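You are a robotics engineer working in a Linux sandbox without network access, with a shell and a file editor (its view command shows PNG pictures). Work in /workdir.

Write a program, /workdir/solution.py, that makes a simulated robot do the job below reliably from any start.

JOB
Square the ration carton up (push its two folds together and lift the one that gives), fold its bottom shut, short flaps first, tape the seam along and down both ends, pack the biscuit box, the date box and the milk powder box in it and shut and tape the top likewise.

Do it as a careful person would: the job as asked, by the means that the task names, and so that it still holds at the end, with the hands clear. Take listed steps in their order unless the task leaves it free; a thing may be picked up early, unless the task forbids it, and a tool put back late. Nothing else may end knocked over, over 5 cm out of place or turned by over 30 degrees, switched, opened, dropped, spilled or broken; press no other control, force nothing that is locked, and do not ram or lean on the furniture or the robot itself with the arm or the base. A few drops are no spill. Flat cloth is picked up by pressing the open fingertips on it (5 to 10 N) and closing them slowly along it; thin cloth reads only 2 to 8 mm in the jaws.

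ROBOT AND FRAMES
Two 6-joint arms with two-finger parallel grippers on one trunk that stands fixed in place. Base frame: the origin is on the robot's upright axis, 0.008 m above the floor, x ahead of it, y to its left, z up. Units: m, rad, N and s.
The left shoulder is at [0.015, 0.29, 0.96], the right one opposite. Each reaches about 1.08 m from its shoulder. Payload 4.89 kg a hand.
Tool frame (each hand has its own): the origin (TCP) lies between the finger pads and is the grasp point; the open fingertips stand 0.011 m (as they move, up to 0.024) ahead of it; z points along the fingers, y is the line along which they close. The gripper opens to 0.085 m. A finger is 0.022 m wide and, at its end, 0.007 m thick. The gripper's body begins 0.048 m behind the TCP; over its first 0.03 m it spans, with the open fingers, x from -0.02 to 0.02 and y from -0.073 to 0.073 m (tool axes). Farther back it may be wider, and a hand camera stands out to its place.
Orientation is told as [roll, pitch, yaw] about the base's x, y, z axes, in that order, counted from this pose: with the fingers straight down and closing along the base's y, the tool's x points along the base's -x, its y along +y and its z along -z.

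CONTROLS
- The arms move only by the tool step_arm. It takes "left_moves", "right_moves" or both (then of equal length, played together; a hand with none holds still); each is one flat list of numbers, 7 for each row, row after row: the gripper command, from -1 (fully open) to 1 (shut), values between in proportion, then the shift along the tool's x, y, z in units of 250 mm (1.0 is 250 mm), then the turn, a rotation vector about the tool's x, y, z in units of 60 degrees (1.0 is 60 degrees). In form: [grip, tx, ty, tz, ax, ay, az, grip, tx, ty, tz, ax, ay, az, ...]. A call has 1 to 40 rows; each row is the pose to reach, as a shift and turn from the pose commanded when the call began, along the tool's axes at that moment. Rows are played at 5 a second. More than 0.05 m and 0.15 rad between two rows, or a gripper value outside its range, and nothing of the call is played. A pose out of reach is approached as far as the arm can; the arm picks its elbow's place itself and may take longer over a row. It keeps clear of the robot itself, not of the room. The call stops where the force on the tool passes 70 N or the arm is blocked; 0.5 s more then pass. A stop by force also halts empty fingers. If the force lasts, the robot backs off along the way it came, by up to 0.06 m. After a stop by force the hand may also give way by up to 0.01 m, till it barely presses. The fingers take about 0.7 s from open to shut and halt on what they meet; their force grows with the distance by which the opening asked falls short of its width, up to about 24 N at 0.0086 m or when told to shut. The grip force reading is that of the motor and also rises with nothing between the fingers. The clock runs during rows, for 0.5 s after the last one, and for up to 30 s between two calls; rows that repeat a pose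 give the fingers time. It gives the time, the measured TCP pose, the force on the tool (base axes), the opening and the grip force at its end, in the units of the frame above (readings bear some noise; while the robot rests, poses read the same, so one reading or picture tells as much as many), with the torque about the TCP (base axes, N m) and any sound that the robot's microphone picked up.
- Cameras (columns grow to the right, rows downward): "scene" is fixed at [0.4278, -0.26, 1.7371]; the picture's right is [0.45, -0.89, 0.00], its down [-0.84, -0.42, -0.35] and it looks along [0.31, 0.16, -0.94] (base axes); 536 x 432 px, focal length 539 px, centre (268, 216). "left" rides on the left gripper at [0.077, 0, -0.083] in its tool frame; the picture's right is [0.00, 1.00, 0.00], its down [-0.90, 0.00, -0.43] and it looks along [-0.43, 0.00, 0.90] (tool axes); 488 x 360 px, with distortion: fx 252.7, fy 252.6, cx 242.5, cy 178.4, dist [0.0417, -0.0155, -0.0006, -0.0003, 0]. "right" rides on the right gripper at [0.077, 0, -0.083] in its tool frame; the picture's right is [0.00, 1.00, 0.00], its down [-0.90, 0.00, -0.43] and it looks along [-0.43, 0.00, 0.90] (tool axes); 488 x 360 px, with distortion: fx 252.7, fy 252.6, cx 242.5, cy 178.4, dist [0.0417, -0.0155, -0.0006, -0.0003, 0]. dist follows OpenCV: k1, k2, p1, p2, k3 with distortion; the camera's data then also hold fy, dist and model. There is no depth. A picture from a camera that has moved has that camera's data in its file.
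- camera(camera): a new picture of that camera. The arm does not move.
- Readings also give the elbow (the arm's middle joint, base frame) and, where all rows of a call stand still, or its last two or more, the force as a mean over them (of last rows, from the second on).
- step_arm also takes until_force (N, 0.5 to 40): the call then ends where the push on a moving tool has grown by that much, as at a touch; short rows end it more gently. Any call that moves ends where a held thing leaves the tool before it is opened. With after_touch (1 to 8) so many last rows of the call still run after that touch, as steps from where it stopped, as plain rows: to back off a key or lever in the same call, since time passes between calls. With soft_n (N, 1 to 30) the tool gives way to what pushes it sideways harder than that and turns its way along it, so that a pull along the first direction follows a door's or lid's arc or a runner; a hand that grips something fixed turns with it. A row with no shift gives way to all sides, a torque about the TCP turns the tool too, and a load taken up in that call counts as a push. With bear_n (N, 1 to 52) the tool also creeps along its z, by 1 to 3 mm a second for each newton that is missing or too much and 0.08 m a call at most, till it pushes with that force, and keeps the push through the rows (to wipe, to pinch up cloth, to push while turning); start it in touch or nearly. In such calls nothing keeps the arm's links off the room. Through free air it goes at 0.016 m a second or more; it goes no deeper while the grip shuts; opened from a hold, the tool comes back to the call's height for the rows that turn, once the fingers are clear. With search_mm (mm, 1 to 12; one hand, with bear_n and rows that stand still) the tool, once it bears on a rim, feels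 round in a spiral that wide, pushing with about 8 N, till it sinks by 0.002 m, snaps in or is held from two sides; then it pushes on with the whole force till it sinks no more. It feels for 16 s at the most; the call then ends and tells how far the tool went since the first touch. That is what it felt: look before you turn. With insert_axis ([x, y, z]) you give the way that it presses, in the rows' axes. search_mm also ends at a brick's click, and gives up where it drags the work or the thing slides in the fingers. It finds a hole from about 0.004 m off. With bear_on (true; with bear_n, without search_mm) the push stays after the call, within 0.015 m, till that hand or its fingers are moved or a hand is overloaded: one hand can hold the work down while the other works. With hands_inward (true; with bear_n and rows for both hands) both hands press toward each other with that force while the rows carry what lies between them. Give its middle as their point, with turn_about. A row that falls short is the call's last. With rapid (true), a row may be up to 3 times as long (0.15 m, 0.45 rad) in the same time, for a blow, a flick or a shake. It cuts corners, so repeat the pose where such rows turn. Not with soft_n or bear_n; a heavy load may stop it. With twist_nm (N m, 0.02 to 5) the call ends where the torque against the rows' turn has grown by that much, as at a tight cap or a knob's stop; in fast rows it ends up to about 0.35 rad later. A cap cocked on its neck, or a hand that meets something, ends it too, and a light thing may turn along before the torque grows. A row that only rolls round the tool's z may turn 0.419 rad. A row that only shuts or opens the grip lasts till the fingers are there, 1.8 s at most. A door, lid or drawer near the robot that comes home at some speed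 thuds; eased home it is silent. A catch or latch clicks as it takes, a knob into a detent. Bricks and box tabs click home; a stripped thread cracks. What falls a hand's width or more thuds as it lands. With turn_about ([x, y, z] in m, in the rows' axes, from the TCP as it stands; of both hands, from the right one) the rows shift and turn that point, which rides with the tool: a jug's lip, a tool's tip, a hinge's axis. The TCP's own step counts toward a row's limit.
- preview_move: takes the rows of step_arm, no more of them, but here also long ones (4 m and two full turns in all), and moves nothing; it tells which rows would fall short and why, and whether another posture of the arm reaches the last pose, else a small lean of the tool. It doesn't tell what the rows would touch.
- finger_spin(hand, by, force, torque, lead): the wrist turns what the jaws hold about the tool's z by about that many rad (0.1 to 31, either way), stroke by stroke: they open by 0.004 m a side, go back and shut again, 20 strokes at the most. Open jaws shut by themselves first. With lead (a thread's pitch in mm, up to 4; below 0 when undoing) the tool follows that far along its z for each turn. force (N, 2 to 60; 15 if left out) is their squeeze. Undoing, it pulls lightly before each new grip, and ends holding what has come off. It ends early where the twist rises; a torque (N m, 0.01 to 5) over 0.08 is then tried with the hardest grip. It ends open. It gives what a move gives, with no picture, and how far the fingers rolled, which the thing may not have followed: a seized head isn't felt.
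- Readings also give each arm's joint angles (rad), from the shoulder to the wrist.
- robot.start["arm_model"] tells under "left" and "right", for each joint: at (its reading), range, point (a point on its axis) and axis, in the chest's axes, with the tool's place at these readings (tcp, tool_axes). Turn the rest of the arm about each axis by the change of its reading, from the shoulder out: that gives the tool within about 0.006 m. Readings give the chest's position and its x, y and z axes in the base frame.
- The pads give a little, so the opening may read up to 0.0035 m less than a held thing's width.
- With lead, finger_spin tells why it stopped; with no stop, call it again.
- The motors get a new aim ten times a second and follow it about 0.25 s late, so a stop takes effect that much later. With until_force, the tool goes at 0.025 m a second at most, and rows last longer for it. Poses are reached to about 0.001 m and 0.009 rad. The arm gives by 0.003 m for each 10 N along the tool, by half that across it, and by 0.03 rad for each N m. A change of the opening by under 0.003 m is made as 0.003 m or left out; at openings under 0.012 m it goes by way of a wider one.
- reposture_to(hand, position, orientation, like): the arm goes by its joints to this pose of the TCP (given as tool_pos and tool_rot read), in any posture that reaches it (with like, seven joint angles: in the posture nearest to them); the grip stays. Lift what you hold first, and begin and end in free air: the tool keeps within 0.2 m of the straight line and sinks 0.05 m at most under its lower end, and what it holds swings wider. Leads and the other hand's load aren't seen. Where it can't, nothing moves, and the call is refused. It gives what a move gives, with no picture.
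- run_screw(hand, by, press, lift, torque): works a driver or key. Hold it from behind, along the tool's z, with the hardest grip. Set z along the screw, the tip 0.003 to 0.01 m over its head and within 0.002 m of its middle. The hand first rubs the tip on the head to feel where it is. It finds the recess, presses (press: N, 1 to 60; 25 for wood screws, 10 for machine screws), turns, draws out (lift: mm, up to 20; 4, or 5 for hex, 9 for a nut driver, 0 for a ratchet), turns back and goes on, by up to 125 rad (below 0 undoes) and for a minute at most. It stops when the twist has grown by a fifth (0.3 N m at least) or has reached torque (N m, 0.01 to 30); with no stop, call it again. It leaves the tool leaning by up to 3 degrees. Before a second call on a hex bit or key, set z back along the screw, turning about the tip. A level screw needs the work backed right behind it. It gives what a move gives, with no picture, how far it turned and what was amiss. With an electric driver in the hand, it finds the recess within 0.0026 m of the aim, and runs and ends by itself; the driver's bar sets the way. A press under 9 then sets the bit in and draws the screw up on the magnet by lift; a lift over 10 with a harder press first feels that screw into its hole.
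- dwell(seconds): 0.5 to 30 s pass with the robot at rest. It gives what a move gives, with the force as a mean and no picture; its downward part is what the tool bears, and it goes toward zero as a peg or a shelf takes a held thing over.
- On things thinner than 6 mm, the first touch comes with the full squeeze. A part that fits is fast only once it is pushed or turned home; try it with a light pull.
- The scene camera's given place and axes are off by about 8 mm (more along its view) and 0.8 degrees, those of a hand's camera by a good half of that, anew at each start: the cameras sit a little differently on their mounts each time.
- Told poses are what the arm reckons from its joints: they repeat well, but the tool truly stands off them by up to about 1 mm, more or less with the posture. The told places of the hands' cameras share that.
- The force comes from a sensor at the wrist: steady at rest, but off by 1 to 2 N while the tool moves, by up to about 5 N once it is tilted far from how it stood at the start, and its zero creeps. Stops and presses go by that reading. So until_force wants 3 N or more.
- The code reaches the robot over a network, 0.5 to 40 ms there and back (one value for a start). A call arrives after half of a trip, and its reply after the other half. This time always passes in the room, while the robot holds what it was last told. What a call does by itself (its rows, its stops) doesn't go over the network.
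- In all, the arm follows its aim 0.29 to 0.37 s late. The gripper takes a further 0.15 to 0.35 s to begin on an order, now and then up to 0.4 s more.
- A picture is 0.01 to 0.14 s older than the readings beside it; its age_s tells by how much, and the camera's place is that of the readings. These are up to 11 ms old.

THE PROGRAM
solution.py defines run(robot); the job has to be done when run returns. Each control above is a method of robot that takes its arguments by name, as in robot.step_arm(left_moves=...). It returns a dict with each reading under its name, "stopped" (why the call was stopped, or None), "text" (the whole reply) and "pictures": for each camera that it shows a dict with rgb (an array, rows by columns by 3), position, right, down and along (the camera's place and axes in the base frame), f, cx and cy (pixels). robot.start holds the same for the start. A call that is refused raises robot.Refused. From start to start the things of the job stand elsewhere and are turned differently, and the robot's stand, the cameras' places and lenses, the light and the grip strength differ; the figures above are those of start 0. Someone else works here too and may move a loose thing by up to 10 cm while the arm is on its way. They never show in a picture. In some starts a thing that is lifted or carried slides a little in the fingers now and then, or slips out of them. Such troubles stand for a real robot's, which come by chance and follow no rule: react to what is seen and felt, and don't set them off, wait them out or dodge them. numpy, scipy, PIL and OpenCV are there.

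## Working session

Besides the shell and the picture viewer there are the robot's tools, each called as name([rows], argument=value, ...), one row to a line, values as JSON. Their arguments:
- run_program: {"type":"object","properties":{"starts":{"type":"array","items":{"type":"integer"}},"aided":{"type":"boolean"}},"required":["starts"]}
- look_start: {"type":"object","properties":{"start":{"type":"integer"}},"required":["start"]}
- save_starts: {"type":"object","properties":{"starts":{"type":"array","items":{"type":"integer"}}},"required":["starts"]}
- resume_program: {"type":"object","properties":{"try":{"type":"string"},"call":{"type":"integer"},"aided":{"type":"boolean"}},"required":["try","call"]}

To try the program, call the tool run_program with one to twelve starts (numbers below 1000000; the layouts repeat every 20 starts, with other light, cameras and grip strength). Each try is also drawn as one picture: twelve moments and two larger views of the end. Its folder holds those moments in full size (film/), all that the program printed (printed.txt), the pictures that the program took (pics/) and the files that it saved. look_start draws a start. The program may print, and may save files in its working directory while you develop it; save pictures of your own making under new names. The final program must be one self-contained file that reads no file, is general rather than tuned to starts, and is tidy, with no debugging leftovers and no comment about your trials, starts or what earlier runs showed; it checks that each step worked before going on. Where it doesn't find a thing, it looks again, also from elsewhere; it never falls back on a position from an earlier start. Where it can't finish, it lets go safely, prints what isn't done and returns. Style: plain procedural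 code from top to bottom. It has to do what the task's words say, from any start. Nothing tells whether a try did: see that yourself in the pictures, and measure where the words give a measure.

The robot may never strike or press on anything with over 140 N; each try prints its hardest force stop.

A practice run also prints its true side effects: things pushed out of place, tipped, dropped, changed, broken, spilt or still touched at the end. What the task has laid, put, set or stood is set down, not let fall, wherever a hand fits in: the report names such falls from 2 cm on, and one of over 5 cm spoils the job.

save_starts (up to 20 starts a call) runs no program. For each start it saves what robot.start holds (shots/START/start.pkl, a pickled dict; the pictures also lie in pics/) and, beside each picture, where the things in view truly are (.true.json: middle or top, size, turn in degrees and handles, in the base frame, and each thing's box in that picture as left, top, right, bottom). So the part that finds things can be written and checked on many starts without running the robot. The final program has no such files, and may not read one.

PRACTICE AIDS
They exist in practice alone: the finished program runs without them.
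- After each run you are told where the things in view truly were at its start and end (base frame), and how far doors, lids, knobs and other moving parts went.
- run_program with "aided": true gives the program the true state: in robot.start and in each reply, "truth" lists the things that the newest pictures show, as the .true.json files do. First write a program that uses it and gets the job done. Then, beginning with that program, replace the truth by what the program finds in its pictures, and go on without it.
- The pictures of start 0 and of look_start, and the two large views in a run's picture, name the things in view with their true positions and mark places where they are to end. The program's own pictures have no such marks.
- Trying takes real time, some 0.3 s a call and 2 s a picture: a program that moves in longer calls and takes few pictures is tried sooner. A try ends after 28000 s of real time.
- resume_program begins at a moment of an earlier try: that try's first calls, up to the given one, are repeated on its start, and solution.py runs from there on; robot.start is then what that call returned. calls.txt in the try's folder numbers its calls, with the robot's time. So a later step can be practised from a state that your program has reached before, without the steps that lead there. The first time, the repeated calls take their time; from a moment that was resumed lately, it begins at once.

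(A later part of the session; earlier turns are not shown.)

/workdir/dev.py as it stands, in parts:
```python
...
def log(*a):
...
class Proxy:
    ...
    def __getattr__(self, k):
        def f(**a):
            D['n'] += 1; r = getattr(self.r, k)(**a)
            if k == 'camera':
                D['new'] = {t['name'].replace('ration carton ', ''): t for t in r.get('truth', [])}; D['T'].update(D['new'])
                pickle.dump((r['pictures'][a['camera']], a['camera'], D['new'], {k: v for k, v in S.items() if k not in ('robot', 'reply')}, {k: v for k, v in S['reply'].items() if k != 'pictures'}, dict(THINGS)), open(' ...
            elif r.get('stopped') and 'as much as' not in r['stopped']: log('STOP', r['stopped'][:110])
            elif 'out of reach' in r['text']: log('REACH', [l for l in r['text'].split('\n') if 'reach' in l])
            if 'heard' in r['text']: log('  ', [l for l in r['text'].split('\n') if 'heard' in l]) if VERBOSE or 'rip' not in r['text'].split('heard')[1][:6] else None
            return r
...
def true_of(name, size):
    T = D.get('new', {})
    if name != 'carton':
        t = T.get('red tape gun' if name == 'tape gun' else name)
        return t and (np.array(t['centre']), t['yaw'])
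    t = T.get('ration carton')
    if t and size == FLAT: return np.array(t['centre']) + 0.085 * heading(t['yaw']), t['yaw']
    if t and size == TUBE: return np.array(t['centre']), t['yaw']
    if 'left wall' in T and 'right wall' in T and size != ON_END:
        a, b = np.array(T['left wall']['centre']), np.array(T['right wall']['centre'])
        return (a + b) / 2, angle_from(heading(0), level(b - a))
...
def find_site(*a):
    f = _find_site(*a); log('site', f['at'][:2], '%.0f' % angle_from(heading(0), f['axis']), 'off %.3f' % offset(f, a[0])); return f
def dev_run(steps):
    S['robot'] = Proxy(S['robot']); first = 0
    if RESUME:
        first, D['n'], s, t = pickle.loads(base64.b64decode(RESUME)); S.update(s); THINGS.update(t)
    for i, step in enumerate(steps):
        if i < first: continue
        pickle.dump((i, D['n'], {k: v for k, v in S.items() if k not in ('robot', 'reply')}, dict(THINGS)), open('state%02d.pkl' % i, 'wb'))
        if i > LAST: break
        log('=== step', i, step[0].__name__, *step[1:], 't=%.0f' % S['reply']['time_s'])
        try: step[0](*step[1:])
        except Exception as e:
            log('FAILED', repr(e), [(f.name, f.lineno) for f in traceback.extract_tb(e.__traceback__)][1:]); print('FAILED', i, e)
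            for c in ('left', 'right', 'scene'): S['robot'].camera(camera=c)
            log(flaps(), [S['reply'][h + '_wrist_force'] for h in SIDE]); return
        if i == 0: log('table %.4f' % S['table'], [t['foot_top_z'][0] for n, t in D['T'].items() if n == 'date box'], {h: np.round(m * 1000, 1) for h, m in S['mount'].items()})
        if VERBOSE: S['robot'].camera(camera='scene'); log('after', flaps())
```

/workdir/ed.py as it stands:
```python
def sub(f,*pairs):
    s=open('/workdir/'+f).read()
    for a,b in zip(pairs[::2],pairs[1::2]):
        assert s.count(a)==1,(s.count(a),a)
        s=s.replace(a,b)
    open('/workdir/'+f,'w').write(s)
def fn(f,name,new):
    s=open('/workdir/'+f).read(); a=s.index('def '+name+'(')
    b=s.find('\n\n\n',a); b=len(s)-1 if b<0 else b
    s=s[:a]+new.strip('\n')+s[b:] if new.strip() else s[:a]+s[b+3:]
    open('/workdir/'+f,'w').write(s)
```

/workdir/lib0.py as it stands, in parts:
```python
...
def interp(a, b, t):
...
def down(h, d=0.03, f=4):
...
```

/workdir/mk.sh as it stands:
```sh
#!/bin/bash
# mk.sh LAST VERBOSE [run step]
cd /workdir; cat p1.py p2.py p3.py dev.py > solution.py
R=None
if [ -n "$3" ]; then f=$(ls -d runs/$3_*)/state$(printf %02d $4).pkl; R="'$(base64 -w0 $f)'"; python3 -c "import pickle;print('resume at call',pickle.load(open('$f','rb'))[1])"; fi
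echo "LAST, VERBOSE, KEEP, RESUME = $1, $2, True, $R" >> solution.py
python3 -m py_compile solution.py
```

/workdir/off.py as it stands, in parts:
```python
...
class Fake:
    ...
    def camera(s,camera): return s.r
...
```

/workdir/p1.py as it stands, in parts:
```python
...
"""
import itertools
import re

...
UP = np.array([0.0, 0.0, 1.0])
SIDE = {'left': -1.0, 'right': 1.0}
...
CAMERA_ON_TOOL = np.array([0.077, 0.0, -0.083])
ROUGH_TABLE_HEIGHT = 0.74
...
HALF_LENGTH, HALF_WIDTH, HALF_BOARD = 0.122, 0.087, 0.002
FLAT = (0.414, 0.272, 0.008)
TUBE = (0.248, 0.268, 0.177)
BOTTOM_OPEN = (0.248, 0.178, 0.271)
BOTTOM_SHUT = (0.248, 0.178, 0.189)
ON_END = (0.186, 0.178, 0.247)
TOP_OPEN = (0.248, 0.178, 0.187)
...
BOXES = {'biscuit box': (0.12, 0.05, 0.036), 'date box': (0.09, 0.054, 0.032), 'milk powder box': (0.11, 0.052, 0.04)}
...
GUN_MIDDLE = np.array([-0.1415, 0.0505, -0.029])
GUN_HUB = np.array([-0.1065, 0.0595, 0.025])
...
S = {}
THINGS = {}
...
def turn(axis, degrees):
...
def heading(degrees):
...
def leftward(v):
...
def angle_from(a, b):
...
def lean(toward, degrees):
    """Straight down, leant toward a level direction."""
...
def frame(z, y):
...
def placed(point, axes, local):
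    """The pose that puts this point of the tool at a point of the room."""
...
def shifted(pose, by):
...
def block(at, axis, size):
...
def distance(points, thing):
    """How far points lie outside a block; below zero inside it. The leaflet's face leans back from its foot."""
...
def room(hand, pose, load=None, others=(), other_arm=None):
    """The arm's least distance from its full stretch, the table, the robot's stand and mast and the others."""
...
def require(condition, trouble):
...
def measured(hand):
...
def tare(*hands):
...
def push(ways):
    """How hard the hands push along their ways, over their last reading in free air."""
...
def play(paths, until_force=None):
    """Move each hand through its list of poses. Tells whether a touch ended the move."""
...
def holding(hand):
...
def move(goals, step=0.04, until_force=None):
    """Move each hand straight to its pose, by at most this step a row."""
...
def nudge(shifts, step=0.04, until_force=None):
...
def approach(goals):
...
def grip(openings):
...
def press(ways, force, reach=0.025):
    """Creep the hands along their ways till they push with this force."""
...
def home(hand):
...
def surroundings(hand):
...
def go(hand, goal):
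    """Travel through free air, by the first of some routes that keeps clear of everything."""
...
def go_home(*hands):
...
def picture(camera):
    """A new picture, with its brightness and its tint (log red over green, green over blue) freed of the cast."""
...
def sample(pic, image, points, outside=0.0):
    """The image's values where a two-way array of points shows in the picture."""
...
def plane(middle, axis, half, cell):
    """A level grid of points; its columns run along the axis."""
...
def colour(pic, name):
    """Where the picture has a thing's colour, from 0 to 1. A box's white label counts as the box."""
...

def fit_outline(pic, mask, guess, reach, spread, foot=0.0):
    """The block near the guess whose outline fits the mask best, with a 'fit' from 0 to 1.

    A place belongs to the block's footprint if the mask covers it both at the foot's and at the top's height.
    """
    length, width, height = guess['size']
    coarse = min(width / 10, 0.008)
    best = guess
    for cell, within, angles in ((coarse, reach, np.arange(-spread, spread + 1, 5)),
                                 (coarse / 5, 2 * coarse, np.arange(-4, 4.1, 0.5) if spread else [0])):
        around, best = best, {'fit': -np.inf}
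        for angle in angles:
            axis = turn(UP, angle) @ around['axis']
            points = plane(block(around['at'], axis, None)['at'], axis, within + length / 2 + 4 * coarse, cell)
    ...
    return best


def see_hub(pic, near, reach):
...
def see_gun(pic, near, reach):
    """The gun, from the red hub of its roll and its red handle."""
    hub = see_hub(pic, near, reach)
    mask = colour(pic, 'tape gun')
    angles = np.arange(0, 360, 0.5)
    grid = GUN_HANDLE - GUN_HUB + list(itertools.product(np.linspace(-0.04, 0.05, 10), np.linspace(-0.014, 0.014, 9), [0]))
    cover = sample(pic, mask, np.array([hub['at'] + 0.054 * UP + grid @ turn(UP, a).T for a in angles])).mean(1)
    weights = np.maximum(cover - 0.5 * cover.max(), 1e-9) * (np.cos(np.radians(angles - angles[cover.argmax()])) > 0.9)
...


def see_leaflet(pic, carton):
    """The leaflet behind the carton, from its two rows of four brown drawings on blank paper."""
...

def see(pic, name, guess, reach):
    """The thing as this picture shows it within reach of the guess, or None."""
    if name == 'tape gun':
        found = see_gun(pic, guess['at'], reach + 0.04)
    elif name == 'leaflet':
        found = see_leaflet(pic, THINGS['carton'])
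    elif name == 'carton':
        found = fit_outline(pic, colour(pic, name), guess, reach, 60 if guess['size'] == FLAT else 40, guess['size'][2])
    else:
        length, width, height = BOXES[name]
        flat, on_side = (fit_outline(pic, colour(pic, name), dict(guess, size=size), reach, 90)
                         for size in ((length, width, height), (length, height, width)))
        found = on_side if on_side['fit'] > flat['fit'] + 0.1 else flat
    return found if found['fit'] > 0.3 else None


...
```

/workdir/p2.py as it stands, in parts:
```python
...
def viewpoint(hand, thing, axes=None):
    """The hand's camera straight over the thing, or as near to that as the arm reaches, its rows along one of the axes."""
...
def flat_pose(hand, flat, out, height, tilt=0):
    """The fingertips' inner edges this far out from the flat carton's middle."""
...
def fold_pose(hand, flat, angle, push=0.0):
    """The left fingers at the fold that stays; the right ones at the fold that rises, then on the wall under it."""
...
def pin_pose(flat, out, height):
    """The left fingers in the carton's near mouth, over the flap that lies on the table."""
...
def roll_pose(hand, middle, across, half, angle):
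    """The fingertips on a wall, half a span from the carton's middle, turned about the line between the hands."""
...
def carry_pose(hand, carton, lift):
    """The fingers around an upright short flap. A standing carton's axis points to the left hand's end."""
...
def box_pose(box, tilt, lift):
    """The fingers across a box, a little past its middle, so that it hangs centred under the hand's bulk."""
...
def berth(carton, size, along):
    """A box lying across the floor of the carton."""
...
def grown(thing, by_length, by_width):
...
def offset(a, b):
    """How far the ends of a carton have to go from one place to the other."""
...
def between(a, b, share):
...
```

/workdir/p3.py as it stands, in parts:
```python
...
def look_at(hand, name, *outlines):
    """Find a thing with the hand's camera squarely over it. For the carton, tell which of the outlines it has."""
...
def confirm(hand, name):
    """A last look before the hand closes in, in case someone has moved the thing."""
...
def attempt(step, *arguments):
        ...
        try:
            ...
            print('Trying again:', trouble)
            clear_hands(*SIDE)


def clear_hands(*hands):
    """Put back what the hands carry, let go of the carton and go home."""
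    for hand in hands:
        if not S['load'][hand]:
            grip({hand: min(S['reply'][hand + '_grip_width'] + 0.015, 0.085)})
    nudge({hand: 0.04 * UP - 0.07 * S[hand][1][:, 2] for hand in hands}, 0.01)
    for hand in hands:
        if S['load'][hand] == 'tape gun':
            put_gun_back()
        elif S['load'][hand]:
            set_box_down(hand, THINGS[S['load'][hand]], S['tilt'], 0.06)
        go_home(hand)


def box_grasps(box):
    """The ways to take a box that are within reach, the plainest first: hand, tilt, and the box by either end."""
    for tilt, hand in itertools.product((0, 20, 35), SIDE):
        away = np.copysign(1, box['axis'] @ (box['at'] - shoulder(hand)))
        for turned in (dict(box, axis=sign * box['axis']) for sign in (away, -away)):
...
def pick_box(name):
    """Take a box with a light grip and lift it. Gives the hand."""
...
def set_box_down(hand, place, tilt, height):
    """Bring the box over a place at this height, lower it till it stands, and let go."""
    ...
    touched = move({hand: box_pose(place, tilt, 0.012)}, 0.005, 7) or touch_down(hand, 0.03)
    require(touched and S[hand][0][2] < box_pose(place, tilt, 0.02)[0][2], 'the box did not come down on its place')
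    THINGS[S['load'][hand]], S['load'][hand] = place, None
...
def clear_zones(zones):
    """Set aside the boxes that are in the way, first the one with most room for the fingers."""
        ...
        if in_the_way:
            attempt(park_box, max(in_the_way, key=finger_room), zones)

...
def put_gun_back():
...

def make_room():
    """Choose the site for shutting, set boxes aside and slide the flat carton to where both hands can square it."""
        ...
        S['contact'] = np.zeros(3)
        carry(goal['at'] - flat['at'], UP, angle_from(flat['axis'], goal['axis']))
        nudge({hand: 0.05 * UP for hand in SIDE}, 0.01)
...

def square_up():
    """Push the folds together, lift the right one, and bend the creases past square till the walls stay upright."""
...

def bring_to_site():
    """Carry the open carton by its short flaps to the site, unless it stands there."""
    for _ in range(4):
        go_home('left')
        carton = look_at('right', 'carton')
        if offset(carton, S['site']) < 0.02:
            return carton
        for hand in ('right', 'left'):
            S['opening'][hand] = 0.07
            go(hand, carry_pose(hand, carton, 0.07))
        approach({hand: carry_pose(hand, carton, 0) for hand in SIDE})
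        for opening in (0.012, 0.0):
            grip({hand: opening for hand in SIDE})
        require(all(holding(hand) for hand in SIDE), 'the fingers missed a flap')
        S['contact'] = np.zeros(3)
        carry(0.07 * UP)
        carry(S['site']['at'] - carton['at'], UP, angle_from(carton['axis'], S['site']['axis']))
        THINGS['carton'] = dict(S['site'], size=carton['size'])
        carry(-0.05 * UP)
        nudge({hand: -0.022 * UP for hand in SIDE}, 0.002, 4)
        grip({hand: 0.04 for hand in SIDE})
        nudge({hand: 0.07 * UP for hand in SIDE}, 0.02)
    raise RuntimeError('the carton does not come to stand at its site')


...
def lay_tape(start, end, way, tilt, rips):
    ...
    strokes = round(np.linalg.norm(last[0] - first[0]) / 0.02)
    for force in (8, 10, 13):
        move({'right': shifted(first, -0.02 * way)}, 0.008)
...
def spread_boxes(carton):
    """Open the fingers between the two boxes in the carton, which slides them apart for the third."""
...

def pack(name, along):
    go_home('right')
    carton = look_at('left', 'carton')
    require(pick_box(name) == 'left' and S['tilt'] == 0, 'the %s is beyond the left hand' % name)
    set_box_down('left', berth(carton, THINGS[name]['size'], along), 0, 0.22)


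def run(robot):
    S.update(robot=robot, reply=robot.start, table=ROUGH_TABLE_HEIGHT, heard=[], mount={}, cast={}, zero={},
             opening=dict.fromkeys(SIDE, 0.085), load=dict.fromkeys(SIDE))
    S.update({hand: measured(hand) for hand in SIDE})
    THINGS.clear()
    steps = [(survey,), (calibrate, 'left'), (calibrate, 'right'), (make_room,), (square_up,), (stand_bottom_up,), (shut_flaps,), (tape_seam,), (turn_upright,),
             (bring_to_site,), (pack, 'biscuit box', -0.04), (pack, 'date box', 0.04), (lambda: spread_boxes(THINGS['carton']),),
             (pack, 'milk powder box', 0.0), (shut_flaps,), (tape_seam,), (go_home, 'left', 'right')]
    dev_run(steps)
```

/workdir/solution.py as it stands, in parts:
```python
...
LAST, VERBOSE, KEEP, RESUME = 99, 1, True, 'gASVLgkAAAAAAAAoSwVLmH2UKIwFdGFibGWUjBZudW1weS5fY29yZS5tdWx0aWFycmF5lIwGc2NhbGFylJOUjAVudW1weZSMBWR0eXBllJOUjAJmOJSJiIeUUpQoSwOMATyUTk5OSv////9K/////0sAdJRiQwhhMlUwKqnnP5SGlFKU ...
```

View /workdir/runs/040_start16/film.png

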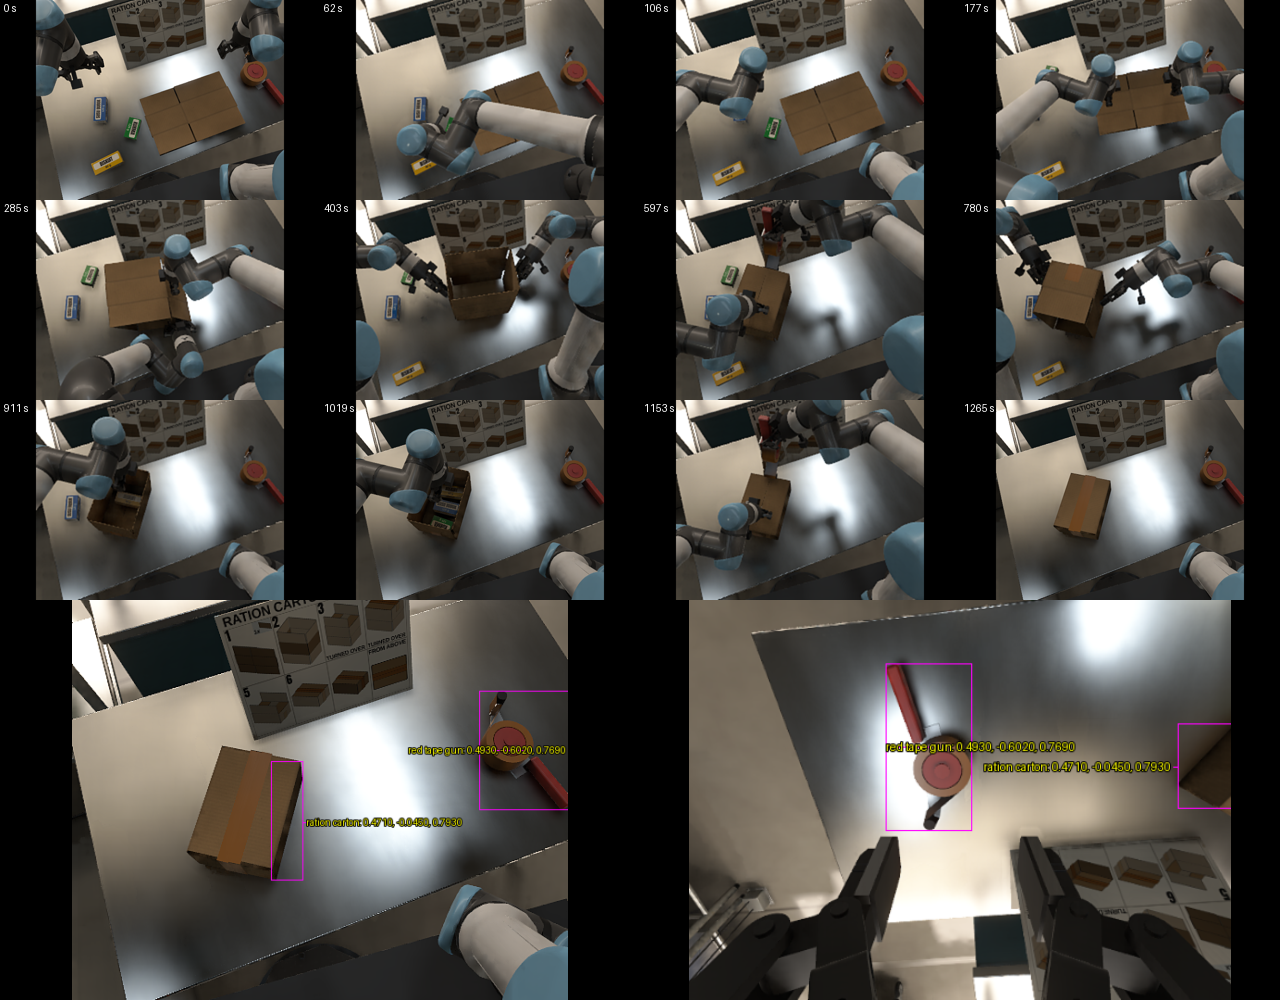

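```bash
cd /workdir && python3 - <<'E'
from ed import *
fn('p1.py','fit_outline','''
def ring_contrast(cover, length, width, ring):
    """At each cell, the cover just inside a rectangle about it less the cover just outside. Sizes are in cells."""
    shapes = [(2 * round(length / 2) + 1 + 2 * more, 2 * round(width / 2) + 1 + 2 * more) for more in (-ring, 0, ring)]
    sums = [cv2.boxFilter(cover, -1, shape, normalize=False, borderType=cv2.BORDER_CONSTANT) for shape in shapes]
    areas = np.prod(shapes, axis=1)
    return (sums[1] - sums[0]) / (areas[1] - areas[0]) - (sums[2] - sums[1]) / (areas[2] - areas[1])


def fit_outline(pic, mask, guess, reach, spread, heights):
    """The block near the guess whose outline at these heights fits the mask best, with a 'fit' from 0 to 1."""
    length, width, _ = guess['size']
    coarse = min(width / 10, 0.008)
    best = guess
    for ring, within, angles, slacks in ((2, reach, np.arange(-spread, spread + 1, 5), [0]),
                                         (10, 2 * coarse, np.arange(-4, 4.1, 0.5) if spread else [0], range(-6, 7, 2))):
        around, best, cell = best, {'fit': -np.inf}, 2 * coarse / ring
        for angle in angles:
            axis = turn(UP, angle) @ around['axis']
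            points = plane(block(around['at'], axis, None)['at'], axis, within + length / 2 + 4 * coarse, cell)
            cover = np.min([sample(pic, mask, points + height * UP, 0.5) for height in heights], axis=0)
            cover = cv2.GaussianBlur(cover, (0, 0), 0.2 * ring)
            beyond = np.linalg.norm((points - around['at'])[..., :2], axis=-1) > within
            for slack in slacks:
                fit = ring_contrast(cover, length / cell + slack, width / cell + slack, ring) - beyond
                peak = np.unravel_index(fit.argmax(), fit.shape)
                if fit[peak] > best['fit']:
                    best = dict(block(points[peak], axis, guess['size']), fit=fit[peak])
    return best
''')
fn('p1.py','see_hub','')
sub('p1.py','''    hub = see_hub(pic, near, reach)
    mask = colour(pic, 'tape gun')
''','''    mask, height = colour(pic, 'tape gun'), GUN_HUB[2] - GUN_MIDDLE[2]
    hub = fit_outline(pic, mask, block(near, heading(0), (0.068, 0.068, height)), reach, 0, [height])
''',"hub['at'] + 0.054 * UP","hub['at'] + height * UP")
fn('p1.py','see','''
def see(pic, name, guess, reach):
    """The thing as this picture shows it within reach of the guess, or None."""
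    height = guess['size'][2]
    if name == 'tape gun':
        found = see_gun(pic, guess['at'], reach + 0.04)
    elif name == 'leaflet':
        found = see_leaflet(pic, THINGS['carton'])
    elif name == 'carton':
        found = fit_outline(pic, colour(pic, name), guess, reach, 60 if guess['size'] == FLAT else 40, [height])
    else:
        found = fit_outline(pic, colour(pic, name), dict(guess, size=BOXES[name]), reach, 90, [0, BOXES[name][2]])
    return found if found['fit'] > 0.35 else None
''')
sub('p1.py',"import itertools\n","import contextlib\nimport itertools\n")
fn('p3.py','attempt','''
def attempt(hands, step, *arguments):
    """Do a step. After a mishap, clear these hands and do it again; each step begins from what it finds."""
    for tries_left in (3, 2, 1, 0):
        try:
            return step(*arguments)
        except RuntimeError as trouble:
            if not tries_left:
                raise
            print('Trying again, since', trouble)
            clear_hands(*hands)
''')
fn('p3.py','clear_hands','''
def clear_hands(*hands):
    """Let go of the carton, draw back, put back what the hands carry and go home."""
    for hand in hands:
        if not S['load'][hand] and S['opening'][hand] < 0.07:
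            grip({hand: S['reply'][hand + '_grip_width'] + 0.012})
    for hand in hands:
        if room(hand, S[hand], *surroundings(hand)) < 0.03:
            over_carton = distance(S[hand][0], THINGS['carton']) < 0.03
            nudge({hand: 0.03 * UP if over_carton else 0.02 * UP - 0.04 * S[hand][1][:, 2]}, 0.01)
            nudge({hand: max(S['table'] + THINGS['carton']['size'][2] + 0.09 - S[hand][0][2], 0.03) * UP}, 0.02)
    for hand in hands:
        if S['load'][hand] == 'tape gun':
            put_gun_back()
        elif S['load'][hand]:
            set_box_down(hand, THINGS[S['load'][hand]], S['tilt'], 0.06)
        go_home(hand)
''')
sub('p3.py',"attempt(park_box,","attempt(SIDE, park_box,",
"box_pose(place, tilt, 0.02)[0][2]","box_pose(place, tilt, 0.045)[0][2]")
fn('p3.py','carry','''
def carry(shift, degrees=0.0, axis=UP, contact=(0, 0, 0)):
    """Move both hands as one: shift them, and turn them about the middle between their points of contact."""
    middle = np.mean([S[hand][0] + S[hand][1] @ contact for hand in SIDE], axis=0)
    count = 1 + int(max(np.linalg.norm(shift) / 0.012, abs(degrees) / 3))
    turns = [(t, turn(axis, t * degrees)) for t in np.arange(1, count + 1) / count]
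    play({hand: [(middle + t * shift + r @ (S[hand][0] - middle), r @ S[hand][1]) for t, r in turns] for hand in SIDE})
''')
fn('p3.py','make_room','''
def hover_over_flat(flat):
    for hand in SIDE:
        S['opening'][hand] = 0.085
        go(hand, flat_pose(hand, flat, 0.15, 0.15))
    confirm('right', 'carton')
    S['opening'].update(left=0.05, right=0.05)


def make_room():
    """Choose the site for shutting, set boxes aside and slide the flat carton to where both hands can square it."""
    for tolerance in (0.001, 0.001, 0.021, 0.03, 0.045):
        go_home('left')
        flat = look_at('right', 'carton')
        goal = find_site(flat, squaring_poses)
        S['site'] = find_site(block([0.53, 0.03], heading(160), BOTTOM_OPEN), closing_poses)
        clear_zones([grown(S['site'], 0.09, 0.07), grown(flat, 0.01, 0.01), grown(between(flat, goal, 0.5), 0.02, 0.02),
                     grown(goal, 0.05, 0.13)])
        if offset(flat, goal) < tolerance:
            return flat
        hover_over_flat(flat)
        move({hand: flat_pose(hand, flat, 0.13, 0.016) for hand in SIDE}, 0.02)
        tare(*SIDE)
        for hand in SIDE:
            press({hand: -UP}, 10)
        carry(1.15 * (goal['at'] - flat['at']), angle_from(flat['axis'], goal['axis']))
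        nudge({hand: 0.05 * UP for hand in SIDE}, 0.01)
        THINGS['carton'] = goal
    raise RuntimeError('the flat carton does not slide to its place')
''')
sub('p3.py',"carry(1.15 * (goal['at'] - flat['at']), ","carry(goal['at'] - flat['at'], ")
s=open('p3.py').read(); a=s.index('def square_up('); b=s.index('def bring_to_site(')
s=s[:a]+'''def push_folds_together():
    """Squeeze the flat carton between its two folds and lift the right one, till the walls stand."""
    flat = make_room()
    inward = {hand: -SIDE[hand] * flat['axis'] for hand in SIDE}
    hover_over_flat(flat)
    move({hand: flat_pose(hand, flat, FLAT[0] / 2 + 0.012, 0.025) for hand in SIDE}, 0.025)
    approach({hand: flat_pose(hand, flat, FLAT[0] / 2 + 0.012, 0.0015) for hand in SIDE})
    tare(*SIDE)
    nudge({hand: 0.01 * inward[hand] for hand in SIDE}, 0.002)
    press(inward, 32)
    squeeze = (S['left'][0] - fold_pose('left', flat, 0)[0]) @ flat['axis']
    angles = [*np.linspace(2.5, 10, 20), *np.linspace(11, 30, 15), *np.linspace(32, 85, 25)]
    play({hand: [fold_pose(hand, flat, a, np.interp(a, [6, 30], [squeeze, 0])) for a in angles] for hand in SIDE})
    risen = np.linalg.norm(S['reply']['left_wrist_force'] - S['zero']['left'])
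    play({hand: [fold_pose(hand, flat, a) for a in np.linspace(85, 15, 25)] for hand in SIDE})
    S['flat'] = flat


def set_creases():
    """Pin the carton down and bend its creases past square, further each time, till the walls stay upright."""
    flat = S['flat']
    tube = block(flat['at'] - HALF_WIDTH * flat['axis'], flat['axis'], TUBE)
    nudge({'left': 0.06 * UP - 0.03 * flat['axis']}, 0.01)
    nudge({'left': 0.05 * UP - 0.2 * leftward(flat['axis'])})
    move({'left': pin_pose(flat, 0.16, 0.05)})
    move({'left': pin_pose(flat, 0.122, 0.012)}, 0.01)
    tare('left')
    press({'left': -UP}, 12)
    wall, bend = 30, 126
    for _ in range(7):
        play({'right': [fold_pose('right', flat, a) for a in np.linspace(wall - 15, bend, 40)]})
        S['reply'] = S['robot'].dwell(seconds=20)
        play({'right': [fold_pose('right', flat, a) for a in np.linspace(bend, 60, 20)]})
        nudge({'right': 0.1 * UP})
        THINGS['carton'] = tube
        shear = (look_at('right', 'carton')['at'] - tube['at']) @ flat['axis']
        wall = np.degrees(np.arccos(np.clip(shear / (2 * HALF_WIDTH), -1, 1)))
        if wall > 86:
            break
        bend = min(bend + 0.8 * (90 - wall), 155)
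        S['opening']['right'] = 0.05
        go('right', shifted(fold_pose('right', flat, wall - 15), 0.08 * UP))
        move({'right': fold_pose('right', flat, wall - 15)}, 0.02)
    move({'left': pin_pose(flat, 0.122, 0.015)}, 0.004)
    move({'left': pin_pose(flat, 0.165, 0.04)}, 0.02)
    nudge({'left': 0.1 * UP - 0.15 * flat['axis']})
    require(abs(wall - 90) < 12, "the carton's walls do not stay upright")


def tip_over(middle, across, half, landing):
    """Squeeze two walls about this middle, lift the carton, tip it a quarter turn away and set it down."""
    inward = {hand: -SIDE[hand] * across for hand in SIDE}
    for hand in ('right', 'left'):
        S['opening'][hand] = 0.06
        go(hand, roll_pose(hand, middle, across, half + 0.05, 40))
    approach({hand: roll_pose(hand, middle, across, half + 0.008, 40) for hand in SIDE})
    tare(*SIDE)
    press(inward, 10)
    carry((S['table'] + 0.205 - middle[2]) * UP)
    require(push(inward) > 3, 'the carton slipped from between the hands')
    carry(np.zeros(3), -90, across, (-0.011, 0, 0.019))
    require(push(inward) > 3, 'the carton slipped from between the hands')
    carry((landing + 0.012 - 0.205) * UP)
    nudge({hand: -0.022 * UP for hand in SIDE}, 0.0015, 3.5)
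    nudge({hand: -0.05 * inward[hand] for hand in SIDE}, 0.005)


def tip_carton(before, after):
    """Tip the carton from one way of standing to the next, and see that it stands so."""
    for _ in range(3):
        go_home('left')
        carton = look_at('right', 'carton', before, after)
        at, axis = carton['at'], carton['axis']
        if carton['size'] == after:
            return
        if after == BOTTOM_OPEN:
            tip_over(at + 0.089 * UP, axis, HALF_LENGTH, 0.136)
        elif after == ON_END:
            tip_over(at + 0.135 * UP, leftward(axis), HALF_WIDTH, 0.124)
            at = at + 0.041 * axis
        else:
            at = at - 0.041 * axis
            tip_over(at + 0.124 * UP, leftward(axis), HALF_WIDTH, 0.054)
        THINGS['carton'] = block(at, axis, after)
    raise RuntimeError('the carton does not tip over')


'''+s[b:]
open('p3.py','w').write(s)
fn('p3.py','bring_to_site','''
def bring_to_site():
    """Carry the open carton by its short flaps to the site, unless it stands there."""
    for _ in range(4):
        go_home('left')
        carton, site = look_at('right', 'carton'), S['site']
        carton['axis'] = np.copysign(1, carton['axis'] @ heading(125)) * carton['axis']
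        if offset(carton, site) < 0.02:
            return carton
        for hand in ('right', 'left'):
            S['opening'][hand] = 0.07
            go(hand, carry_pose(hand, carton, 0.07))
        approach({hand: carry_pose(hand, carton, 0) for hand in SIDE})
        for opening in (0.012, 0.0):
            grip({hand: opening for hand in SIDE})
        for shift, degrees in ((0.07 * UP, 0), (site['at'] - carton['at'], angle_from(carton['axis'], site['axis'])), (-0.05 * UP, 0)):
            require(all(holding(hand) for hand in SIDE), 'the fingers have no hold on the short flaps')
            carry(shift, degrees)
        THINGS['carton'] = dict(site, size=carton['size'])
        nudge({hand: -0.022 * UP for hand in SIDE}, 0.002, 4)
        grip({hand: 0.04 for hand in SIDE})
        nudge({hand: 0.07 * UP for hand in SIDE}, 0.02)
    raise RuntimeError('the carton does not come to stand at its site')
''')
sub('p3.py',"for force in (8, 10, 13):","for force in (6, 8, 11):")
fn('p3.py','pack','''
def pack(name, along):
    """Lay a box across the carton's floor, this far from the middle, and see that it lies in there."""
    go_home('right')
    for _ in range(3):
        carton = look_at('left', 'carton')
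        inside = see(picture('left'), name, carton, 0.12)
        if inside and distance(inside['at'], carton) < 0:
            THINGS[name] = inside
            return
        if along == 0:
            spread_boxes(carton)
        require(pick_box(name) == 'left' and S['tilt'] == 0, 'the %s is beyond the left hand' % name)
        set_box_down('left', berth(carton, BOXES[name], along), 0, 0.22)
    raise RuntimeError('the %s is not in the carton' % name)
''')
fn('p3.py','run','''
def run(robot):
    S.update(robot=robot, reply=robot.start, table=ROUGH_TABLE_HEIGHT, heard=[], mount={}, cast={}, zero={},
             opening=dict.fromkeys(SIDE, 0.085), load=dict.fromkeys(SIDE))
    S.update({hand: measured(hand) for hand in SIDE})
    THINGS.clear()
    steps = [('finding the things', SIDE, survey),
             ('setting up the left camera', SIDE, calibrate, 'left'),
             ('setting up the right camera', SIDE, calibrate, 'right'),
             ('opening the carton', SIDE, push_folds_together),
             ('squaring it up', SIDE, set_creases),
             ('standing it bottom up', SIDE, tip_carton, TUBE, BOTTOM_OPEN),
             ('shutting the bottom', SIDE, shut_flaps),
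             ('taping the bottom', ['right'], tape_seam),
             ('tipping the carton on its end', SIDE, tip_carton, BOTTOM_SHUT, ON_END),
             ('standing it upright', SIDE, tip_carton, ON_END, TOP_OPEN),
             ('bringing it within reach', SIDE, bring_to_site),
             ('packing the biscuit box', SIDE, pack, 'biscuit box', -0.04),
             ('packing the date box', SIDE, pack, 'date box', 0.04),
             ('packing the milk powder box', SIDE, pack, 'milk powder box', 0),
             ('shutting the top', SIDE, shut_flaps),
             ('taping the top', ['right'], tape_seam)]
    try:
        while steps:
            attempt(*steps[0][1:])
            del steps[0]
        print('The carton is packed and taped.')
    except (RuntimeError, robot.Refused) as trouble:
        print('Stopped, since %s. Not done: %s.' % (trouble, ', '.join(step[0] for step in steps)))
    with contextlib.suppress(RuntimeError, robot.Refused):
        clear_hands(*SIDE)
''')
s=open('dev.py').read(); a=s.index('def dev_run(')
s=s[:a]+'''def print(*a):
    import sys, builtins
    e = sys.exc_info()[1]
    log('PRINT', *a, [(f.name, f.lineno) for f in traceback.extract_tb(e.__traceback__)][1:] if e else '', [S['reply'][h + '_wrist_force'] for h in SIDE] if e else ''); builtins.print(*a)
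    if e: S['robot'].camera(camera='scene')
def ends():
    go_home('left'); c = THINGS['carton']; S['opening']['right'] = 0.085
    for sg in (-1, 1):
        for d, tilt, yaw, h in itertools.product((0.27, 0.22, 0.19), (0, 15, -15), (0, 30, -30, 60, -60, 90), (0.16, 0.24)):
            y = turn(UP, yaw) @ leftward(-sg * c['axis'])
            p = placed(c['at'] + sg * d * c['axis'] + (c['size'][2] + h) * UP, frame(lean(leftward(y), tilt), y), CAMERA_ON_TOOL)
            if room('right', p, *surroundings('right')) > 0.03:
                go('right', p); pic = picture('right')
                P = c['at'] + sg * 0.124 * c['axis'] + (c['size'][2] + np.arange(0.02, -0.09, -0.001))[:, None, None] * UP + np.arange(-0.06, 0.06, 0.001)[None, :, None] * leftward(c['axis'])
                D.setdefault('ends', []).append(sample(pic, pic['rgb'], P)); break
        if sg < 0:
            go('right', viewpoint('right', c)); pic = picture('right')
            D.setdefault('ends', []).append(sample(pic, pic['rgb'], plane(c['at'] + c['size'][2] * UP, c['axis'], 0.14, 0.001)[85:195]))
    cv2.imwrite('tape.png', np.hstack([255 * (e / np.percentile(e, 80) * 0.7).clip(0, 1) for e in D['ends']])[..., ::-1].astype(np.uint8))
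_attempt = attempt
def attempt(hands, step, *a):
    if step is park_box: return _attempt(hands, step, *a)
    if 'i' not in D:
        S['robot'] = Proxy(S['robot']); D['i'] = -1; D['first'] = 0
        if RESUME:
            D['first'], D['n'], s, t = pickle.loads(base64.b64decode(RESUME)); S.update(s); THINGS.update(t)
    i = D['i'] = D['i'] + 1
    if i < D['first'] or i > LAST + 1: return
    pickle.dump((i, D['n'], {k: v for k, v in S.items() if k not in ('robot', 'reply')}, dict(THINGS)), open('state%02d.pkl' % i, 'wb'))
    if i > LAST: return
    log('=== step', i, step.__name__, 't=%.0f' % S['reply']['time_s'])
    _attempt(hands, step, *a)
    if i == 2: log('table %.4f' % S['table'], [t['foot_top_z'][0] for n, t in D['T'].items() if n == 'date box'], {h: np.round(m * 1000, 1) for h, m in S['mount'].items()})
    if step is tape_seam: ends()
_lay_tape = lay_tape
def lay_tape(*a):
    n = D['n']; _lay_tape(*a); log('taped', a[0], a[1], ' '.join(S['heard']), 'calls', D['n'] - n)
'''
s=s.replace("0.085 * heading","0.087 * heading").replace("if 'heard' in l]) if","if 'heard' in l], r['right_wrist_force']) if")
open('dev.py','w').write(s)
E
./mk.sh 99 1; cat > lg.sh <<'E'
#!/bin/bash
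# lg.sh N : brief logs of the last N runs
cd /workdir; for d in $(ls -d runs/* | sort | tail -$1); do echo "## $d  $(grep '=== step' $d/log.txt | tail -1)"; grep -E "PRINT|REACH|STOP|table|thud${2:+|$2}" $d/log.txt | grep -v 'left the tool' | cut -c1-260 | head -${3:-8}; done
E
chmod +x lg.sh
```

```text
(no output)
```

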